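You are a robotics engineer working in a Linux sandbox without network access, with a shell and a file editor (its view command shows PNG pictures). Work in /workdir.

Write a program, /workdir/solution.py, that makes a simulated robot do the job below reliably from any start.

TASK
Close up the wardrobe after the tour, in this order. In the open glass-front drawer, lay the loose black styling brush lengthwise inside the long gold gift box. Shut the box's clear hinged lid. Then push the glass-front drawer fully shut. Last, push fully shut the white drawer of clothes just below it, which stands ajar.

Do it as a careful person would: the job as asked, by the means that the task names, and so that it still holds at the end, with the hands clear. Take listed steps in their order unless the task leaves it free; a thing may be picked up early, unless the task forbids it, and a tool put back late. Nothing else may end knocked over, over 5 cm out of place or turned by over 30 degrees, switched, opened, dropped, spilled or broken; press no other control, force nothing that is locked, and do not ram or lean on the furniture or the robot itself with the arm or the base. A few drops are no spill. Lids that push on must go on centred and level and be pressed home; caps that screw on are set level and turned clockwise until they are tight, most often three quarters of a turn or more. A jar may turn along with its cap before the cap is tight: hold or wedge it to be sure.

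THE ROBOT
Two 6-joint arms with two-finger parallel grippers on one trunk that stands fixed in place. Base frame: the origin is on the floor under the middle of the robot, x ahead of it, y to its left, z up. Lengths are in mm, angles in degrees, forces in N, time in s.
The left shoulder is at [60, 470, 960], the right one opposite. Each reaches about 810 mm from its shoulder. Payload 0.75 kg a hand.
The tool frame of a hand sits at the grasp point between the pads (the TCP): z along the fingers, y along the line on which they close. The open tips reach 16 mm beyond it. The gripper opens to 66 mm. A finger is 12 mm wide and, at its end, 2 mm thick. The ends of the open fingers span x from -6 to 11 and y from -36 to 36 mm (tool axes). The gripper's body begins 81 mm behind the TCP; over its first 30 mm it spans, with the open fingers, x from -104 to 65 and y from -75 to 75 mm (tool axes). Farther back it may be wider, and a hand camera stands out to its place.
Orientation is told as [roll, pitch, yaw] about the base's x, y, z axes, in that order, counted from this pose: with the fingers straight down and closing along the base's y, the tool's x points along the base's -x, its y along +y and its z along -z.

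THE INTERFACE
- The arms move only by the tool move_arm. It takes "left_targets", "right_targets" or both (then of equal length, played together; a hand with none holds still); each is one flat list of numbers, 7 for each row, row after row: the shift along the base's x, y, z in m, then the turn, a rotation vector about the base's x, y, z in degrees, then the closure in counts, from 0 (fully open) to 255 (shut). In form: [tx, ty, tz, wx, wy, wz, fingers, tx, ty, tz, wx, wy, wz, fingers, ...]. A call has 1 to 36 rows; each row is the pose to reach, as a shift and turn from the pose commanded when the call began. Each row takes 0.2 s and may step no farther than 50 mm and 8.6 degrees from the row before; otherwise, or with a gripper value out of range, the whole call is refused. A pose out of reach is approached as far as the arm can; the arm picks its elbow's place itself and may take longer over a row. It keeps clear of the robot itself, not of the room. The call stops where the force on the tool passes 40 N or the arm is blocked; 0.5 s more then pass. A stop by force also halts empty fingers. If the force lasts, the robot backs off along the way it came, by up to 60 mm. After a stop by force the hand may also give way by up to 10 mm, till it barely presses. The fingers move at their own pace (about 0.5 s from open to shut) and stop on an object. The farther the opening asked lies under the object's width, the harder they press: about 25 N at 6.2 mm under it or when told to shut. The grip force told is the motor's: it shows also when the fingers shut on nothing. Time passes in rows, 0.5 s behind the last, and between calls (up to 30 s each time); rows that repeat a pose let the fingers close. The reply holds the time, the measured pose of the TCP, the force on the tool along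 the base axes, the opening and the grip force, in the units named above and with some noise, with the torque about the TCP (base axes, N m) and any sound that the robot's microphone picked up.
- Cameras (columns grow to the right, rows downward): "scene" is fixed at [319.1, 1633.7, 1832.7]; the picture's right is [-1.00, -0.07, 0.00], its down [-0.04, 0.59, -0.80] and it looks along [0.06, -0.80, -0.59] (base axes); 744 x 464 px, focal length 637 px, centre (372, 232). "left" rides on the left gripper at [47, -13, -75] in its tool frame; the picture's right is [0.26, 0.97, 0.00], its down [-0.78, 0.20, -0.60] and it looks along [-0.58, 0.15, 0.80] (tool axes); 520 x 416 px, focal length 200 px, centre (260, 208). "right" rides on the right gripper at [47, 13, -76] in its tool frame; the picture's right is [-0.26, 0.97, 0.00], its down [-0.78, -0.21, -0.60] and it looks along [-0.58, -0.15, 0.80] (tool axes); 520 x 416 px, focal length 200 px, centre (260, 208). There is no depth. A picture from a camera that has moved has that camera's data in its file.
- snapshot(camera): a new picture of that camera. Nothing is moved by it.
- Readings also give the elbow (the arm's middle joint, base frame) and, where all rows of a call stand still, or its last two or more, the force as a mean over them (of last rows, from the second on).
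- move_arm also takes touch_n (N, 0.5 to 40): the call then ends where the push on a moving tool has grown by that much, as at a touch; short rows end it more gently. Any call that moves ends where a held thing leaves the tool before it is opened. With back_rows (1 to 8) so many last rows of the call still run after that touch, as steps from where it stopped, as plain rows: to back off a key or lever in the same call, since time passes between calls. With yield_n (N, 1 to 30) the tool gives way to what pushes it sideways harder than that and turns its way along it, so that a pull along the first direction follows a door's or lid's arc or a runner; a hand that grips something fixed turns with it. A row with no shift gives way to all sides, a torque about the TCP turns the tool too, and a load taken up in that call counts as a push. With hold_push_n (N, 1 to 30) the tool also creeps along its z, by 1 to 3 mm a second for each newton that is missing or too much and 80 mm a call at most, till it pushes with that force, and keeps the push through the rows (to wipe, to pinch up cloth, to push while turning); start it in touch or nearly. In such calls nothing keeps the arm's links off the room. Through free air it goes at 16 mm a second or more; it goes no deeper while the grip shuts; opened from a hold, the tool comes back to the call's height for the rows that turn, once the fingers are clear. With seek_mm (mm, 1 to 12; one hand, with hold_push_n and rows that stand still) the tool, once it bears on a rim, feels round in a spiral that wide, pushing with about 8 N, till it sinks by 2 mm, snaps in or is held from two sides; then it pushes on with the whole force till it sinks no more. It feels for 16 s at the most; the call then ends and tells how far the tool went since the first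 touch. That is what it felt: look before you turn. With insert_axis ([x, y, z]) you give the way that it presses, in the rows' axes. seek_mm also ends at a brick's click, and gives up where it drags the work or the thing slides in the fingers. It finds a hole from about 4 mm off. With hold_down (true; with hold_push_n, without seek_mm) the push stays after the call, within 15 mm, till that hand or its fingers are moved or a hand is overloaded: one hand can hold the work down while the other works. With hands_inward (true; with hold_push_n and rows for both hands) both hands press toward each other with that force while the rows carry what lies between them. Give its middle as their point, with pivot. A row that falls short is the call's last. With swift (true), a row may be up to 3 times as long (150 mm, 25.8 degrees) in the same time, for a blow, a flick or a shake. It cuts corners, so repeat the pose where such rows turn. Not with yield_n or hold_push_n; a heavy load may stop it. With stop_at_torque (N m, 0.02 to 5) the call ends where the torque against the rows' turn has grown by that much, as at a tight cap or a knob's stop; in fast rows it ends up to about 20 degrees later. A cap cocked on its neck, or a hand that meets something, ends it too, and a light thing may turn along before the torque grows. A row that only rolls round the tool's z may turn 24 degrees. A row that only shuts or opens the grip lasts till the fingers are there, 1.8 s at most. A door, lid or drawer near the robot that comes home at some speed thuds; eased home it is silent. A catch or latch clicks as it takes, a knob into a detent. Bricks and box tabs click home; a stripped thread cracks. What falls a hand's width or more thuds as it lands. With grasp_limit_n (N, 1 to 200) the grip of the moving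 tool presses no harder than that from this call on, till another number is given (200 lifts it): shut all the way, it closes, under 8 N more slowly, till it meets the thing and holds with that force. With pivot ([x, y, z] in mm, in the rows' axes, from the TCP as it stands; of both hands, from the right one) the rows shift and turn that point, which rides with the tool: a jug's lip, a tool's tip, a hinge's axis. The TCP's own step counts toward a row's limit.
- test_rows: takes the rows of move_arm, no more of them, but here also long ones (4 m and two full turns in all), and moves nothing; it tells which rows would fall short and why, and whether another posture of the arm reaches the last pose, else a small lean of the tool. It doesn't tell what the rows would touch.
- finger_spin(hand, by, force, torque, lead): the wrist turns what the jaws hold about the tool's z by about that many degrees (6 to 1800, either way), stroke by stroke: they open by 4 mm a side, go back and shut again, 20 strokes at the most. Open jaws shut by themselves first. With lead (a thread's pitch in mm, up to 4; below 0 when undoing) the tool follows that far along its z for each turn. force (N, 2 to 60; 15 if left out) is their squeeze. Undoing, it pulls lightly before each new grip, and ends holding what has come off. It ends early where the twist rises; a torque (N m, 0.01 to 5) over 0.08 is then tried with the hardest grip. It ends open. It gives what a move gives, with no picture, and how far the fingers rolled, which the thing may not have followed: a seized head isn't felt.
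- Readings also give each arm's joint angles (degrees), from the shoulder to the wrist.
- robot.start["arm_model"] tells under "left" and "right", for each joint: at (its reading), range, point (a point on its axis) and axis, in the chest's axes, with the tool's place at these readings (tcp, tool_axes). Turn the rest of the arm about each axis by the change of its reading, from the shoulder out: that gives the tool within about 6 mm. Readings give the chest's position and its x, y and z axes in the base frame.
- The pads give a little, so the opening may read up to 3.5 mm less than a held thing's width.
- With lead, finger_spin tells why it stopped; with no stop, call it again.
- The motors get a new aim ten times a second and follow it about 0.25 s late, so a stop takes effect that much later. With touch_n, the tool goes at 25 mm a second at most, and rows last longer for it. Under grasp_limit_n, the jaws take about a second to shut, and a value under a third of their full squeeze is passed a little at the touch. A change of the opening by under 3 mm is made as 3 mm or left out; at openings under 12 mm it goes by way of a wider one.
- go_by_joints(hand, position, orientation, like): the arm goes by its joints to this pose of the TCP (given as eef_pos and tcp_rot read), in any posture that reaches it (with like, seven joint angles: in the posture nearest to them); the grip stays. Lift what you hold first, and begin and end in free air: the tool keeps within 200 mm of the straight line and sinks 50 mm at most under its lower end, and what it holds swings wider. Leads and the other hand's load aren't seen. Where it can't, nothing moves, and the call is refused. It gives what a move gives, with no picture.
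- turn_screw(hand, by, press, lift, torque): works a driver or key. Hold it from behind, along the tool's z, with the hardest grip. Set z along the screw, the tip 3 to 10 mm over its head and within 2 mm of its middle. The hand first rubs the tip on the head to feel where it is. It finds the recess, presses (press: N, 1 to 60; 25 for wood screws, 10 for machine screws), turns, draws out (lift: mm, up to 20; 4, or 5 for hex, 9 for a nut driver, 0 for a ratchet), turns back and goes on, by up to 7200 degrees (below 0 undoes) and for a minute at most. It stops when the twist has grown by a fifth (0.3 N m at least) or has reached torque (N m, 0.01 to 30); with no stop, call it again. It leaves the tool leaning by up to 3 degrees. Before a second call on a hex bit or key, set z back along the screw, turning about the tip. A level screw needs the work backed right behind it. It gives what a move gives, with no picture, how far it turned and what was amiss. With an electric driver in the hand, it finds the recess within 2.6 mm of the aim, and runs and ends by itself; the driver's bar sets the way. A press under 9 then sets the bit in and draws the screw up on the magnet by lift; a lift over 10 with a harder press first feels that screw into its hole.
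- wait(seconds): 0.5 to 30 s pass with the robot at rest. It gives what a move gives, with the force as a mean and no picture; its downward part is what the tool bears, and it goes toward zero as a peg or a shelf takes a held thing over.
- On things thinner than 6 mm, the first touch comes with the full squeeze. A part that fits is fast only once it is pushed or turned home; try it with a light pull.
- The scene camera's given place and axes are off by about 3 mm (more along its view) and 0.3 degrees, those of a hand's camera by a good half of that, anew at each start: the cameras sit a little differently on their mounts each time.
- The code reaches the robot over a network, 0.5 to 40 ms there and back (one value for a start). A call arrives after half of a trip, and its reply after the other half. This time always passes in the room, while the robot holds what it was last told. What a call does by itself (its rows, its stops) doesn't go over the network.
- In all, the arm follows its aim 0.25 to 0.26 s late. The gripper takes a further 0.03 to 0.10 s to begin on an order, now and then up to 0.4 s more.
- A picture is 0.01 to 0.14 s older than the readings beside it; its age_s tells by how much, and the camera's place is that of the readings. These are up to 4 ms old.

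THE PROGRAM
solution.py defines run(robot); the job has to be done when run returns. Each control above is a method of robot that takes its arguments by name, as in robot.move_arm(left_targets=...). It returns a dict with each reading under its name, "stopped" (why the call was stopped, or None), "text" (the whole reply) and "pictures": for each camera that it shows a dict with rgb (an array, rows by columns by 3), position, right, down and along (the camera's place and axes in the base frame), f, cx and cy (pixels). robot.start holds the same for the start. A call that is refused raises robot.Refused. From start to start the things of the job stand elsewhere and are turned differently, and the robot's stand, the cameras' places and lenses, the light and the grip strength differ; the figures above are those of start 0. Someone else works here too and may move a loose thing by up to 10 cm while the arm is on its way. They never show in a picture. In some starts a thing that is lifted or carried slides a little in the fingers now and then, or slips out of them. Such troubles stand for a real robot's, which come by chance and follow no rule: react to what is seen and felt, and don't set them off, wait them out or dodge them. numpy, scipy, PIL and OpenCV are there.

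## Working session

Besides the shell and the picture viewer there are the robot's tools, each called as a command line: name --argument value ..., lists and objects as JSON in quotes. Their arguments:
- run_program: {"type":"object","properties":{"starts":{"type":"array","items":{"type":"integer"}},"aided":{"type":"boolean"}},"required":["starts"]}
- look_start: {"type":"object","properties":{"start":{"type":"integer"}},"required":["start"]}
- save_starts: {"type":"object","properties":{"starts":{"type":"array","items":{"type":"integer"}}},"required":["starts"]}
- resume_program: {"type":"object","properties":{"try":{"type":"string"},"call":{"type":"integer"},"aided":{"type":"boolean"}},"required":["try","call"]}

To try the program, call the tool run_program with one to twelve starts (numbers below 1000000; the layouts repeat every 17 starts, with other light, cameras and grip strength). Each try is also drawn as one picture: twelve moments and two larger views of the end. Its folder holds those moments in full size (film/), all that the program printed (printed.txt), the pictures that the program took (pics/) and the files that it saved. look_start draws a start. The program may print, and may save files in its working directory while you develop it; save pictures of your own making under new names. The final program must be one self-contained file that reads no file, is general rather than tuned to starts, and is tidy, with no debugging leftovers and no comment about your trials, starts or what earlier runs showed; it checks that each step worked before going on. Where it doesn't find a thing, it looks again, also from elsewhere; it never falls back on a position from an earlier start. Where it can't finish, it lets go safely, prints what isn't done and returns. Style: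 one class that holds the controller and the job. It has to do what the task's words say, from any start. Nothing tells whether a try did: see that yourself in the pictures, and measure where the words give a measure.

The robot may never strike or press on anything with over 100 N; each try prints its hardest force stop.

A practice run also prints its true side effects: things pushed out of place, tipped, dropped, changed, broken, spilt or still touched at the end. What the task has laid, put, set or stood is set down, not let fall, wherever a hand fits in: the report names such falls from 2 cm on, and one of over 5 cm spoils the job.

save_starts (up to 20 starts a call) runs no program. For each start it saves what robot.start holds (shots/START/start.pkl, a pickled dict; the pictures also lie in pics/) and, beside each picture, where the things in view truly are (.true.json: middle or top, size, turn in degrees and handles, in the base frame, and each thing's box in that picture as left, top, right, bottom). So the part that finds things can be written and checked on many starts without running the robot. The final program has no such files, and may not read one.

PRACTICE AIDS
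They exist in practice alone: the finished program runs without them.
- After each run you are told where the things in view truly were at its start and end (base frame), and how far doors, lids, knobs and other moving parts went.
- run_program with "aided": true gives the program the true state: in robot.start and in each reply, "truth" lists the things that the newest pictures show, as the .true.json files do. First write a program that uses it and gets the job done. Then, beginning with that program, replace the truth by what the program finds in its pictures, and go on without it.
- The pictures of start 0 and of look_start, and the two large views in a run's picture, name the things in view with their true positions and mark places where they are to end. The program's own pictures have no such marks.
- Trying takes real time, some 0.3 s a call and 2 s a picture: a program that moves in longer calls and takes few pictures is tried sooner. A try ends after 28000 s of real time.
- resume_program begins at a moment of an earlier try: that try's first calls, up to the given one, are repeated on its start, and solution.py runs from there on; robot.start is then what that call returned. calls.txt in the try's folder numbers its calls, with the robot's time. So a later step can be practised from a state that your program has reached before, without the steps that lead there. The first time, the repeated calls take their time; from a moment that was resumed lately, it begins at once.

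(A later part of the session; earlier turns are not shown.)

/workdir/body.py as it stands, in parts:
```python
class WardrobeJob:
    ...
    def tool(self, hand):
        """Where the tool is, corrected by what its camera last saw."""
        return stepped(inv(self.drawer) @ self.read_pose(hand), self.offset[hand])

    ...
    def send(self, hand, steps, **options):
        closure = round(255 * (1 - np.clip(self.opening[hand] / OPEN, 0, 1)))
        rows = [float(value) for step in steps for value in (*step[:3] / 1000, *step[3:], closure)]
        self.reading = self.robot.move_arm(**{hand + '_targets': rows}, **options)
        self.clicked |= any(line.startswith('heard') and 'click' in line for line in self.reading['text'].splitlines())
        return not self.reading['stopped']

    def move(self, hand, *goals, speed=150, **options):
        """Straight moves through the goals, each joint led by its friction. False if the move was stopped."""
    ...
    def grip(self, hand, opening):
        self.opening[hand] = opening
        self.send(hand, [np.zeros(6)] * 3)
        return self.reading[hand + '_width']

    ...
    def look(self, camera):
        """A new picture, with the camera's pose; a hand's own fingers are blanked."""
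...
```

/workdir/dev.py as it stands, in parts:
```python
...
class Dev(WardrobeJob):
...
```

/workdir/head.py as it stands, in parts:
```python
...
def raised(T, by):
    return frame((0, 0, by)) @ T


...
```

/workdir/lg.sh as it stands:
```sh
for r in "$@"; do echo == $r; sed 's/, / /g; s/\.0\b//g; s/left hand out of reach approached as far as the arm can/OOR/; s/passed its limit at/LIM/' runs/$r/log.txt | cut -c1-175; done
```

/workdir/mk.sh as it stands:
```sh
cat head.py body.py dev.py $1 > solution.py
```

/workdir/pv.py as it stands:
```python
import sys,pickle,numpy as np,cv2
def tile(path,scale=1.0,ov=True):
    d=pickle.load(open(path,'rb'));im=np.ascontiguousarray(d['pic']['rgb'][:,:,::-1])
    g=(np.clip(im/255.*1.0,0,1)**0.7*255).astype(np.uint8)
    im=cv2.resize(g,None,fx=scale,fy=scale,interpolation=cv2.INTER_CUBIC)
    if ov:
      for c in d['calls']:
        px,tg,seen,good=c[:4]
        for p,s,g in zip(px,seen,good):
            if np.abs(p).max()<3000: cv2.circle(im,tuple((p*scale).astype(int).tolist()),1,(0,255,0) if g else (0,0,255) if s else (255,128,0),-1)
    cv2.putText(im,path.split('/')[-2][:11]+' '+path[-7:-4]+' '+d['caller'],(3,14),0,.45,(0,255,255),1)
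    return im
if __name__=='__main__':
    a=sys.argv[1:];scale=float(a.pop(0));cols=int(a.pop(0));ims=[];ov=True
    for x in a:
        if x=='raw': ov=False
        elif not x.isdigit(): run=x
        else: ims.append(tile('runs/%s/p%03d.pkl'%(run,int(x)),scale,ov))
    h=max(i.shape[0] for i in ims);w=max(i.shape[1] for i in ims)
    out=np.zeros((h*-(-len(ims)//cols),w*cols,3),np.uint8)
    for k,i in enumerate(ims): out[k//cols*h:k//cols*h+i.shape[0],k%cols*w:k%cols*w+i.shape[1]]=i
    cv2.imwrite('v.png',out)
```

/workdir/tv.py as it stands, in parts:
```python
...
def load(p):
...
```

```bash
cd /workdir && sh lg.sh 019_start21 | head -60; cat > sm.sh <<'E'
for d in runs/$1_start*; do r=${d#runs/}; echo "== $r"; sh lg.sh $r | grep -E "$2" | cut -c1-${3:-175}; done
E
sh sm.sh '01[39]' '> lay|SEATED|LIM [5-9]|after push' | sed 's/ q \[[^]]*\]//; s/ w [0-9.]*//'
```

```text
== 019_start21
  2 l box z894 sc 0.56 gl 0.067 sh 0.94 [62.7 -334.3 0] true [62.2 -333.6 -0.4] off [2.3 -5.8 12.5 -2.6 0.7 0.3] ends 16
  3 r box z880 sc 0.73 gl 0.044 sh 0.83 [64.3 -331.3 0.5] true [62.2 -333.6 -0.4] off [2.4 -2.9 8.6 -0.4 -0.5 0.2] ends 8
  4 r box z875 sc 0.73 gl 0.006 sh 0.92 [64.5 -331.2 0.5] true [62.2 -333.6 -0.4] off [-0.7 -2.7 5 -0.2 0.5 0.3] ends 13
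  5 r box z787 sc 0.38 gl 0.000 sh 0.81 [64.4 -331.2 0.5] true [62.2 -333.6 -0.4] off [0.5 -2.1 4 0 0.1 0.2] ends 7
  > after push 29.8 [131.8 -329.5 754.5] F [-11.8 -14.8 4.7] w 66 q [50 -6 56] box [88.2 -333 0.6] t14 lid 130 brush [94 66.2 -75.4 705] t0
  6 l box z891 sc 0.40 gl 0.053 sh 0.96 [85.7 -333.2 -0] true [86.3 -334.1 -0.4] off [0.7 -4.5 12.4 -2.6 0.3 -0] ends 17
  7 r box z880 sc 0.68 gl 0.038 sh 0.88 [85.6 -331.6 -0.2] true [86.3 -334.1 -0.4] off [1 -2.1 9.2 -0.4 0.1 -0.7] ends 11
  8 r box z874 sc 0.74 gl 0.000 sh 0.87 [85.7 -331.4 -0.2] true [86.3 -334.1 -0.4] off [-1.7 -2.5 4.5 -0.3 1 -0.6] ends 10
  9 r box z790 sc 0.42 gl 0.000 sh 0.79 [85.7 -331.2 -0.2] true [86.3 -334.1 -0.4] off [-2 -3.2 3.8 -0.2 1 -0.5] ends 6
  > after push 57.1 [130.4 -330.7 755.4] F [-11.9 -15.1 5.8] w 66 q [50 -7 55] box [94.3 -333.6 0.6] t1 lid 130 brush [94 66.2 -75.4 705] t0
 10 l box z889 sc 0.44 gl 0.053 sh 0.99 [93.8 -332 0.7] true [93.3 -333.6 0.6] off [0.8 -5.1 11.8 -2.5 0.2 0.9] ends 19
 11 l brush z899 sc 0.70 gl 0.050 sh 0.64 [92.5 82.9 -72.3] true [94 66.2 -75.4] off [2.3 -0.2 2.8 -0.1 -0.4 -0.9] 
PLAN direct True end -1 x -16 tilt 25 lean -0 room 17
 12 l brush z848 sc 0.80 gl 0.021 sh 0.88 [91.7 78.8 -75.2] true [94 66.2 -75.4] off [-5.8 -0.1 1.7 -1.2 1.9 1] 
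 13 l brush z761 sc 0.95 gl 0.000 sh 0.95 [91.9 77.8 -75.2] true [94 66.2 -75.4] off [-6.8 3 1.7 -1.5 1.8 1.2] 
 14 l brush z716 sc 0.85 gl 0.000 sh 0.92 [92.2 77.3 -75.2] true [94 66.2 -75.4] off [-7.3 4 1.3 -1.8 1.5 1.3] 
  > before grip 81.8 [87.6 94.7 716.3] F [-10.6 6.1 7.3] w 66 q [38 -30 47] box [93.3 -333.6 0.6] t0 lid 130 brush [94 66.2 -75.4 705] t0
  > lifted 84.5 [85.9 93.6 736] F [11.1 -7 -12.6] w 53.3 q [34 -28 50] box [93.3 -333.6 0.6] t0 lid 130 brush [92.1 65.1 -75.4 725] t1
 15 held sh 0.97 w 53.3 [-0.6 0.1 1.7 0.3 0.1 0.1]
 16 held sh 0.88 w 52.1 [-2.8 0.3 1.4 -5.9 -1.2 0.5]
 17 held sh 0.97 w 50.4 [-0.7 0.5 0.7 -1.1 0.8 0.1]
 17 l box z792 sc 0.28 gl 0.000 sh 0.80 [93.4 -332 0.7] true [93.3 -333.6 0.6] off [1.3 -5.8 11.2 -2.6 0.7 0.9] ends 5
 18 held sh 1.00 w 50.4 [0 0.1 -0.2 -0.5 0.1 0]
 18 l box z766 sc 0.34 gl 0.000 sh 0.82 [93 -331.2 0.7] true [93.3 -333.6 0.6] off [2.2 -7.7 9.6 -2.1 1.1 1.2] ends 3
 19 held sh 0.91 w 50.4 [-0.4 -0.1 0.1 0.1 0.3 0]
 19 l box z738 sc 0.21 gl 0.000 sh 0.62 [92.8 -331.8 0.8] true [92.3 -333.7 0.6] off [3.8 -2 9.7 -0.8 0.6 1.1] ends 2
  > lay 104.7 [94.4 -344.4 738.8] F [-10.1 18.9 6.5] w 50.3 q [54 20 35] box [90.5 -336.8 0.6] t0 lid 130 brush [94.6 -338.6 89.6 731] t15
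  > released 111.5 [94.3 -344.4 738.8] F [-2.7 5.2 2.2] w 50.4 q [54 20 35] box [90.5 -336.8 0.6] t0 lid 130 brush [94.6 -338.6 89.6 731] t15
 20 l box z890 sc 0.42 gl 0.049 sh 1.00 [90 -332 1.1] true [89.4 -335.9 0.6] off [2.1 -5.4 12.5 -2.4 0.3 0.8] ends 20
SEATED sh 0.53 [[4 -100 -10] [6 98 -14]]
 21 r box z891 sc 0.68 gl 0.040 sh 0.96 [90.3 -330.9 1.2] true [89.4 -335.9 0.6] off [0.3 -1.8 8.4 -0.4 -0.5 0.3] ends 17
  > arc 132.8 [66.9 -331.8 779.8] F [3.3 2.4 4.8] w 0 q [48 13 68] box [86.4 -336.1 0.6] t0 lid 2.6 brush [92.5 -336.7 90.6 725] t0
  > pressed 8 134.7 [65.7 -330.9 773.2] F [3 0.3 13] w 0 q [49 14 66] box [86.4 -335.1 0.6] t0 lid 2 brush [92.5 -336.7 90.6 725] t0
  > pressed 15 136.7 [65.7 -330.6 772.9] F [4 -1.3 20.8] w 0 q [49 14 66] box [87.3 -334 0.6] t0 lid 1.6 brush [92.4 -335.7 90.6 725] t0
  !! 138.7 right [318.1 -37.4 762.3] [0 -9.1 26.2]  ['heard: click']
  > pressed 22 138.7 [65.9 -330 770.7] F [0 -9.1 26.2] w 0 q [49 14 65] box [87.3 -334 0.6] t0 lid -0 brush [92.4 -334.7 90.6 725] t0
GLASS [0 -96.9 -2] 0.059 tip [-25 -98 864] now 360
  > push 150.4 [1.4 -97.7 829.4] F [-25.6 22 13.2] w 0 q [11 -11 40] glass 349.8 low None
  !! 151.3 left [272.2 195.9 826.6] [7.6 -9.1 -2.3] row 2 (left hand):  LIM 40 N (the r []
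  > push 151.3 [5.5 -98.1 826.6] F [7.6 -9.1 -2.3] w 0 q [12 -11 40] glass 337.5 low None
  > push 154.5 [145.4 -99.3 827.7] F [-29.6 17.5 11.6] w 0.8 q [26 -7 48] glass 204.2 low None
GLASS [151.9 -96.3 -2] 0.056 tip [124 -98 866] now 204.2
  > push 164.7 [140.4 162.1 806.8] F [-28.4 2.7 -2.9] w 0 q [29 0 -66] glass 202.3 low None
  > push 168.5 [313.4 161.3 803] F [-32.4 1.6 14.9] w 0 q [38 1 -40] glass 29.4 low 90
  !! 170.9 left [624.9 436.8 800.7] [-2.3 -1.6 7.5] row 10 (left hand):  LIM 57 N (the  ['heard: thud']
  > push 170.9 [342.9 163.8 800.7] F [-2.3 -1.6 7.5] w 0 q [40 1 -35] glass -0 low 90
  !! 172.1 left [624.8 436.9 798.8] [-1.6 0.8 2.6] row 3 (left hand):  LIM 47 N (the r []
  > push 172.1 [342.7 163.9 798.8] F [-1.6 0.8 2.6] w 0 q [41 0 -35] glass -0 low 90
  > push 178.7 [262.2 161.4 619] F [-12.2 0.6 12.7] w 0 q [62 0 -42] glass 0 low 80.8
  > push 180.3 [311.1 161.7 617.6] F [-16.6 0.2 11.6] w 0 q [64 0 -32] glass 0 low 32.1
  !! 182.9 left [625.3 435.1 612.7] [7.3 -0.3 -3.8] row 11 (left hand):  LIM 40 N (the  ['heard: thud']
  > push 182.9 [343.4 162.2 612.7] F [7.3 -0.3 -3.8] w 0 q [67 0 -26] glass 0 low -0
  !! 184.4 left [625.7 435.9 602.8] [7.6 0.6 -4.2] row 5 (left hand):  LIM 40 N (the r []
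  > push 184.4 [343.7 163 602.8] F [7.6 0.6 -4.2] w 0 q [68 0 -23] glass 0 low -0
== 013_start17
  > after push 24.3 [134.7 -335 758] F [-13.4 10.8 3.1] box [95.8 -332.4 0.2] t2 lid 130 brush [90.7 40.6 -99.8 705] t0
  > lay 55.3 [96 -308.5 740.4] F [0.4 2.1 -10.1] box [91.6 -329.8 1.2] t0 lid 130 brush [94.7 -331.5 -90.8 729] t3
SEATED sh 0.61 [[3 101 -16] [7 -97 -22]]
  !! 106.1 left [651.5 418.2 796.3] [-6.3 -0.1 1.2] row 10 (left hand):  LIM 63 N (the  ['heard: thud']
  !! 107.3 left [652.6 418.3 795.6] [-6.7 0.9 2.7] row 3 (left hand):  LIM 55 N (the r []
== 013_start18
  > after push 31.8 [132.2 -330.7 759.1] F [-13.4 -15.7 3.6] box [93.1 -332.7 -0] t0 lid 130 brush [72.7 50.6 -109 705] t0
  > lay 67.3 [91.3 -307.2 740.8] F [-5.6 7.7 -6] box [91.1 -332.5 -0] t0 lid 130 brush [91.9 -334.6 -91 729] t8
SEATED sh 0.66 [[2 98 -17] [9 -100 -17]]
  !! 124.5 left [566.2 515.8 797] [-2.3 -1.1 0.2] row 12 (left hand):  LIM 52 N (the  ['heard: thud']
== 013_start19
  > after push 31.7 [132.5 -348.6 754.6] F [-12.3 -11.1 5.1] box [93 -332.1 0.8] t2 lid 130 brush [76.8 49 126.8 705] t0
  > lay 110.2 [94.1 -327.7 742] F [-17 26.8 3.8] box [94 -332.2 0.8] t0 lid 130 brush [94 -332.2 -90.2 731] t6
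SEATED sh 0.78 [[2 99 -17] [3 -98 -9]]
== 013_start20
  > after push 29 [130.6 -336 753.5] F [-13.3 -12.6 5.5] box [92.2 -332.9 -0.2] t2 lid 130 brush [117.3 109.5 106.8 705] t0
  > lay 122.3 [91.5 -314.1 742.7] F [-14.3 23.8 4.3] box [91.2 -332.9 -0.2] t0 lid 130 brush [92.1 -333.9 -91.2 734] t2
SEATED sh 0.66 [[1 98 -18] [7 -100 -21]]
  !! 178.3 left [572.2 486.9 798.8] [-2.2 -0.1 0] row 8 (left hand):  LIM 63 N (the r ['heard: thud']
== 013_start31
  > after push 29 [133.3 -336.1 756.9] F [-10.3 -10.4 5.3] box [93.5 -333 -0.6] t3 lid 130 brush [114.9 -6.2 -102.6 705] t0
  > lay 85.3 [92.8 -314.9 739.1] F [8.7 -17.6 -10.7] box [90.5 -332 0.4] t0 lid 130 brush [92.5 -332 -90.6 727] t2
SEATED sh 0.81 [[4 101 -15] [7 -97 -11]]
  !! 142.8 left [558.1 474 798.3] [-13.5 -1.8 7.6] row 9 (left hand):  LIM 60 N (the r ['heard: thud']
== 013_start32
  > after push 30.4 [132.8 -331.9 752.7] F [-15.2 -18.1 4.9] box [95.8 -334.4 0.8] t0 lid 130 brush [81.7 58.6 -92.2 705] t0
SEATED sh 0.18 [[25 118 -22] [13 -80 -18]]
== 019_start21
  > after push 29.8 [131.8 -329.5 754.5] F [-11.8 -14.8 4.7] box [88.2 -333 0.6] t14 lid 130 brush [94 66.2 -75.4 705] t0
  > after push 57.1 [130.4 -330.7 755.4] F [-11.9 -15.1 5.8] box [94.3 -333.6 0.6] t1 lid 130 brush [94 66.2 -75.4 705] t0
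  > lay 104.7 [94.4 -344.4 738.8] F [-10.1 18.9 6.5] box [90.5 -336.8 0.6] t0 lid 130 brush [94.6 -338.6 89.6 731] t15
SEATED sh 0.53 [[4 -100 -10] [6 98 -14]]
  !! 170.9 left [624.9 436.8 800.7] [-2.3 -1.6 7.5] row 10 (left hand):  LIM 57 N (the  ['heard: thud']
== 019_start22
  > after push 26.2 [132.6 -334.3 753.6] F [-12.3 -11.3 4.9] box [91.8 -334.6 -0.6] t0 lid 130 brush [124.8 14.2 -91.6 705] t0
  > lay 79.4 [93.1 -307.4 739.7] F [15.1 -21.1 -5.5] box [90.8 -333.6 -0.6] t0 lid 130 brush [93.8 -333.7 -90.6 729] t1
SEATED sh 0.68 [[2 99 -17] [3 -99 -10]]
  !! 135.2 left [573.5 491.4 797.4] [0.4 -0.5 -1.2] row 10 (left hand):  LIM 58 N (the  ['heard: thud']
== 019_start24
  > after push 30.3 [133.3 -334.7 759.6] F [-14.2 -15 3.8] box [94.1 -333.9 0.5] t0 lid 130 brush [70 67.3 114.5 705] t0
  > lay 80.4 [92.6 -311.8 740.9] F [12.2 -16.8 -11.2] box [94.1 -333.9 0.5] t0 lid 130 brush [95.1 -334 -90.5 728] t2
SEATED sh 0.58 [[-1 102 -16] [10 -96 -26]]
== 019_start28
  > lay 73.2 [94.8 -305.6 740.1] F [-4.5 9.5 23] box [89.4 -337.3 -1.9] t2 lid 130 brush [91.4 -337.6 -91.9 728] t9
SEATED sh 0.80 [[7 101 -17] [9 -97 -9]]
== 019_start32
  > after push 26.5 [132.8 -330.4 755.2] F [-15 -18.1 4.3] box [93.9 -333.2 0.8] t6 lid 130 brush [81.7 58.6 -92.2 705] t0
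  > lay 59.8 [87.2 -305.3 741] F [-1.9 6.4 4.2] box [87 -332.5 0.8] t0 lid 130 brush [87.7 -335.6 -90.2 729] t16
SEATED sh 0.57 [[8 98 -17] [5 -100 -18]]
```

```bash
cd /workdir && grep -n -E " (10[3-9]|11[0-5])\." runs/019_start21/calls.txt; sh lg.sh 019_start28 | sed -n '/held/,/SEATED/p' | tail -13; python - <<'E'
import pickle
d=pickle.load(open('/workdir/runs/019_start21/p020.pkl','rb'));print(d['reading']['left_width'])
d=pickle.load(open('/workdir/runs/019_start21/p019.pkl','rb'));print(d['reading']['left_width'],d['reading']['left_gripper_force'])
E
python pv.py 1.0 3 019_start21 16 17 18 19 20 019_start28 17
```

```text
68:68 103.0 s move_arm
69:69 103.7 s move_arm
70:70 103.8 s snapshot
71:71 104.7 s move_arm
72:72 104.8 s snapshot
73:73 111.5 s move_arm
74:74 111.6 s snapshot
75:75 112.9 s move_arm
76:76 114.7 s move_arm
77:77 115.6 s move_arm
78:78 115.6 s snapshot
 13 held sh 0.94 w 52.2 [-0.1 -0.9 0.6 -0 0.3 -0.2]
 14 held sh 0.62 w 52.2 [0 1.9 -0.1 3.5 6.2 0.5]
 15 held sh 1.00 w 52.2 [0.8 -0.1 0.2 -1.4 0.1 0.2]
 15 l box z788 sc 0.33 gl 0.000 sh 0.84 [95 -333.4 -0.6] true [95.3 -339 -0.9] off [-9.2 -1.3 -7.9 1.3 0 -2.3] ends 3
 16 held sh 1.00 w 52.2 [-0 -0.2 -0 -1 -0.1 0]
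 16 l box z766 sc 0.36 gl 0.000 sh 0.90 [95.3 -333.1 -0.8] true [95.3 -339 -0.9] off [-11 -1.9 -7.6 1.7 0.4 -2.3] ends 3
 17 held sh 1.00 w 52.2 [-0.6 -0.4 -0.1 -0.5 -0.2 0.1]
 17 l box z741 sc 0.31 gl 0.000 sh 0.87 [95 -332.7 -0.7] true [92.3 -338.7 -1.9] off [-9 -3.6 -7.4 1.7 0.2 -2] ends 5
  > lay 73.2 [94.8 -305.6 740.1] F [-4.5 9.5 23] w 52.1 q [59 49 22] box [89.4 -337.3 -1.9] t2 lid 130 brush [91.4 -337.6 -91.9 728] t9
  !! 75.1 left [399 -98.5 751.6] [-4 4.6 4.2]  ["OOR: row 1 (row 1: the arm can't take that pose from this"]
  > released 75.1 [97.7 -306.5 744.2] F [-4 4.6 4.2] w 58.9 q [58 50 22] box [90.4 -337.4 -1.9] t0 lid 130 brush [97.6 -336.3 -90.9 725] t0
 18 l box z866 sc 0.73 gl 0.079 sh 0.88 [82.4 -328.1 -1.8] true [78.3 -328.9 -0.9] off [-2.1 -2.3 -6.4 0.5 -1.4 -2.4] ends 18
SEATED sh 0.80 [[7 101 -17] [9 -97 -9]]
66.0
50.4 32.5
```

View /workdir/v.png

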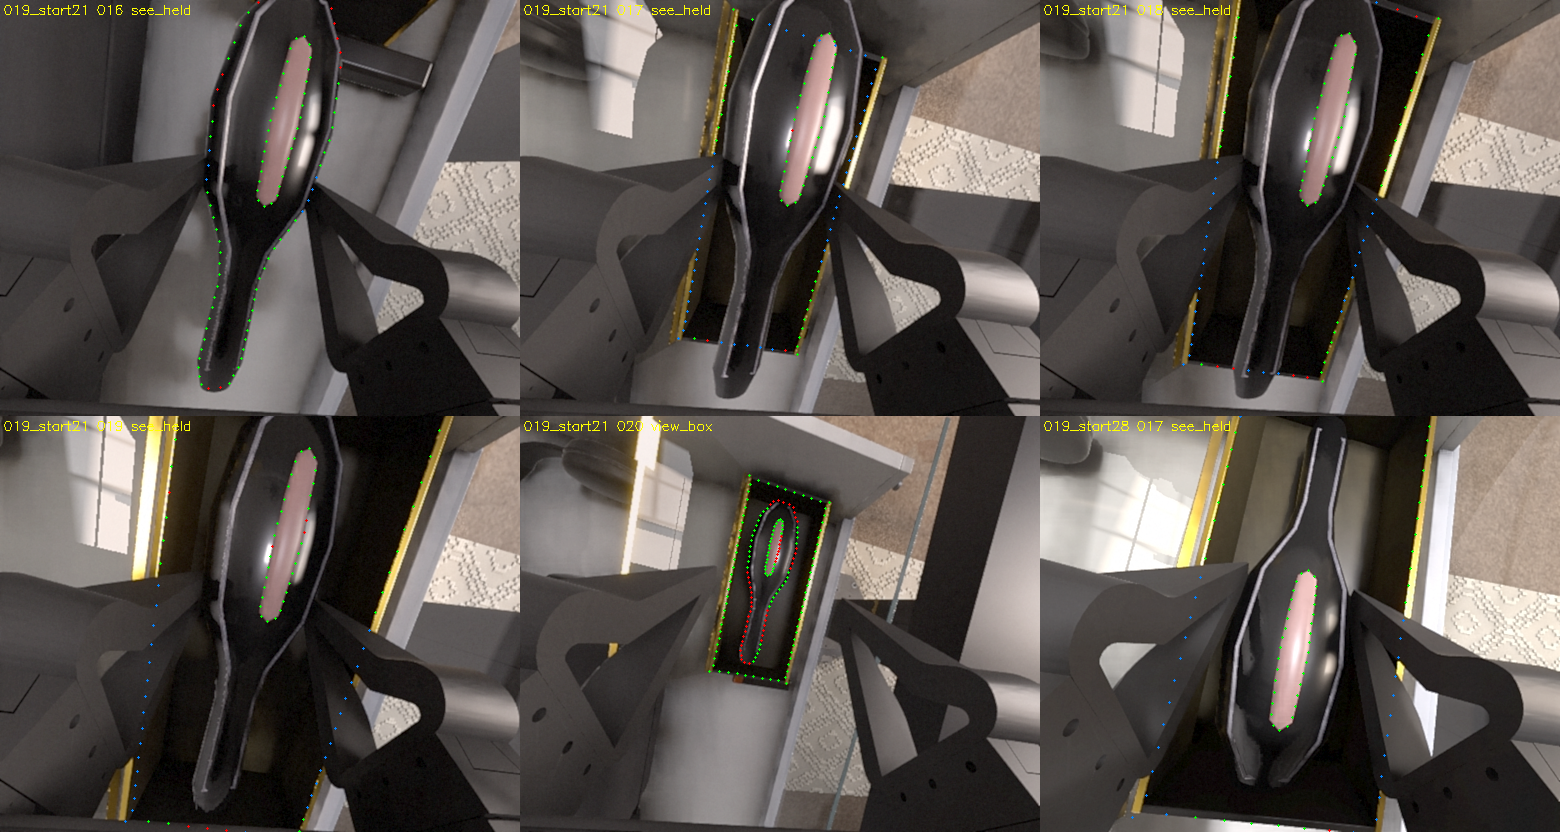

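```bash
cd /workdir && cat > x2.py <<'E'

def run(robot):
    j=Dev(robot)
    for k in range(2):
        j.grip('left',58.3)
        print('\n'.join(l[:400] for l in j.reading['text'].split('\n') if not l.startswith(('right','chest','left_elbow','left_torque'))))
E
sh mk.sh x2.py
```

```text
(no output)
```

resume_program --try "019_start21" --call 71 --aided true

```text
start 21: the program ran to its end; ended at 113 s after 2 calls; force stops 0; side effects: styling brush is still touched; gold box is still touched; picture: runs/020_start21/film.png
truly, at the start (base frame, mm): styling brush middle [372.0, 362.0, 705.0], turned -79.0 degrees; gift box middle [315.0, -35.0, 717.0], turned -94.0 degrees; gift box lid middle [378.0, -40.0, 794.0], turned to 110.0 degrees (shut 0.0, open 130.0); glass-front drawer middle [556.0, 284.0, 709.0], slid to 360.0 (shut 0.0, open 420.0); battery case middle [505.0, 152.0, 728.0], turned -93.0 degrees; mascara tube middle [326.0, 92.0, 694.0], turned -93.0 degrees; microphone case middle [572.0, 493.0, 781.0], turned -90.0 degrees; headphones middle [576.0, -63.0, 722.0], turned -94.0 degrees; memory card case middle [452.0, 571.0, 708.0], turned -94.0 degrees
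truly, at the end (base frame, mm): styling brush middle [347.0, -42.0, 731.0], turned 86.0 degrees; gift box middle [343.0, -40.0, 717.0], turned -93.0 degrees; gift box lid middle [421.0, -45.0, 786.0], turned to 130.0 degrees (shut 0.0, open 130.0); glass-front drawer middle [556.0, 284.0, 709.0], slid to 360.0 (shut 0.0, open 420.0); sweater drawer middle [787.0, 269.0, 523.0], slid to 90.0 (shut 0.0, open 420.0); mascara tube middle [326.0, 92.0, 694.0], turned -93.0 degrees; headphones middle [576.0, -63.0, 722.0], turned -94.0 degrees; battery case middle [505.0, 152.0, 728.0], turned -93.0 degrees; camera middle [672.0, 176.0, 730.0], turned -84.0 degrees
truly, parts that move: gift box lid turns from 0 (shut) to 130 (open) degrees: 110 at the start, 110 to 130 on the way, 130 at the end; glass-front drawer slides from 0 (shut) to 420 (open) mm: 360 at the start, 360 to 360 on the way, 360 at the end; sweater drawer slides from 0 (shut) to 420 (open) mm: 90 at the start, 90 to 90 on the way, 90 at the end
time: 111.5
left_eef_pos: [342.0, -53.0, 728.8]
left_tcp_rot: [-3.8, 23.5, 83.8]
left_contact_force: [-2.1, 5.8, 3.2]
left_mean force: [-3.2, 5.15, 2.24]
left_width: 50.4
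left_gripper_force: 0.1
left_joint angles: [57.9, 54.3, 0.0, 71.3, 19.9, 34.8, 128.1]
left joints allow a turn about the tool's z of: [300.0, -40.0]
time: 112.6
left_eef_pos: [342.0, -53.0, 728.8]
left_tcp_rot: [-3.8, 23.5, 83.9]
left_contact_force: [-2.4, 5.6, 2.2]
left_mean force: [-3.01, 4.98, 2.68]
left_width: 50.4
left_gripper_force: 0.2
left_joint angles: [57.9, 54.3, 0.0, 71.3, 19.9, 34.8, 128.1]
left joints allow a turn about the tool's z of: [300.0, -40.0]
```

```bash
cd /workdir && cat > x2.py <<'E'

def run(robot):
    j=Dev(robot)
    def p():
        j.look('left');r=j.reading;print(r['time'],r['left_eef_pos'],r['left_width'],r['left_gripper_force'],j.T['styling brush']['centre'],j.T['styling brush']['tilt'],j.T['gift box']['centre'])
    j.opening['left']=58.3;j.send('left',[np.zeros(6)]);p()
    j.opening['left']=66;j.send('left',[np.zeros(6)]);p()
    for k in range(5):
        j.move('left',raised(j.tool('left'),3),speed=30);p()
E
sh mk.sh x2.py
```

```text
(no output)
```

resume_program --try "019_start21" --call 71 --aided true

```text
start 21: the program ran to its end; ended at 121 s after 14 calls; force stops 0; side effects: styling brush is still touched; gold box is still touched; picture: runs/021_start21/film.png
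truly, at the start (base frame, mm): styling brush middle [372.0, 362.0, 705.0], turned -79.0 degrees; gift box middle [315.0, -35.0, 717.0], turned -94.0 degrees; gift box lid middle [378.0, -40.0, 794.0], turned to 110.0 degrees (shut 0.0, open 130.0); glass-front drawer middle [556.0, 284.0, 709.0], slid to 360.0 (shut 0.0, open 420.0); battery case middle [505.0, 152.0, 728.0], turned -93.0 degrees; mascara tube middle [326.0, 92.0, 694.0], turned -93.0 degrees; microphone case middle [572.0, 493.0, 781.0], turned -90.0 degrees; headphones middle [576.0, -63.0, 722.0], turned -94.0 degrees; memory card case middle [452.0, 571.0, 708.0], turned -94.0 degrees
truly, at the end (base frame, mm): styling brush middle [343.0, -40.0, 729.0], turned 87.0 degrees; gift box middle [340.0, -38.0, 717.0], turned -93.0 degrees; gift box lid middle [418.0, -43.0, 786.0], turned to 130.0 degrees (shut 0.0, open 130.0); glass-front drawer middle [556.0, 284.0, 709.0], slid to 360.0 (shut 0.0, open 420.0); sweater drawer middle [787.0, 269.0, 523.0], slid to 90.0 (shut 0.0, open 420.0); mascara tube middle [326.0, 92.0, 694.0], turned -93.0 degrees; headphones middle [576.0, -63.0, 722.0], turned -94.0 degrees; battery case middle [505.0, 152.0, 728.0], turned -93.0 degrees; camera middle [672.0, 176.0, 730.0], turned -84.0 degrees
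truly, parts that move: gift box lid turns from 0 (shut) to 130 (open) degrees: 110 at the start, 110 to 130 on the way, 130 at the end; glass-front drawer slides from 0 (shut) to 420 (open) mm: 360 at the start, 360 to 360 on the way, 360 at the end; sweater drawer slides from 0 (shut) to 420 (open) mm: 90 at the start, 90 to 90 on the way, 90 at the end
111.1 [342.0, -53.0, 728.8] 50.4 0.1 [347.0, -42.0, 731.0] 15 [343.0, -40.0, 717.0]
117.1 [341.9, -53.0, 728.9] 50.5 0.0 [347.0, -42.0, 731.0] 15 [343.0, -40.0, 717.0]
117.9 [341.8, -52.9, 728.9] 50.5 0.1 [346.0, -42.0, 731.0] 15 [343.0, -40.0, 717.0]
118.8 [341.3, -52.7, 729.6] 51.0 0.0 [345.0, -41.0, 732.0] 14 [342.0, -39.0, 717.0]
119.6 [339.6, -51.6, 729.7] 51.8 0.1 [344.0, -40.0, 729.0] 17 [341.0, -39.0, 717.0]
120.4 [339.3, -51.5, 729.8] 52.0 0.0 [344.0, -40.0, 729.0] 17 [341.0, -38.0, 717.0]
121.2 [338.4, -50.7, 730.4] 52.6 0.0 [343.0, -40.0, 729.0] 17 [340.0, -38.0, 717.0]
```

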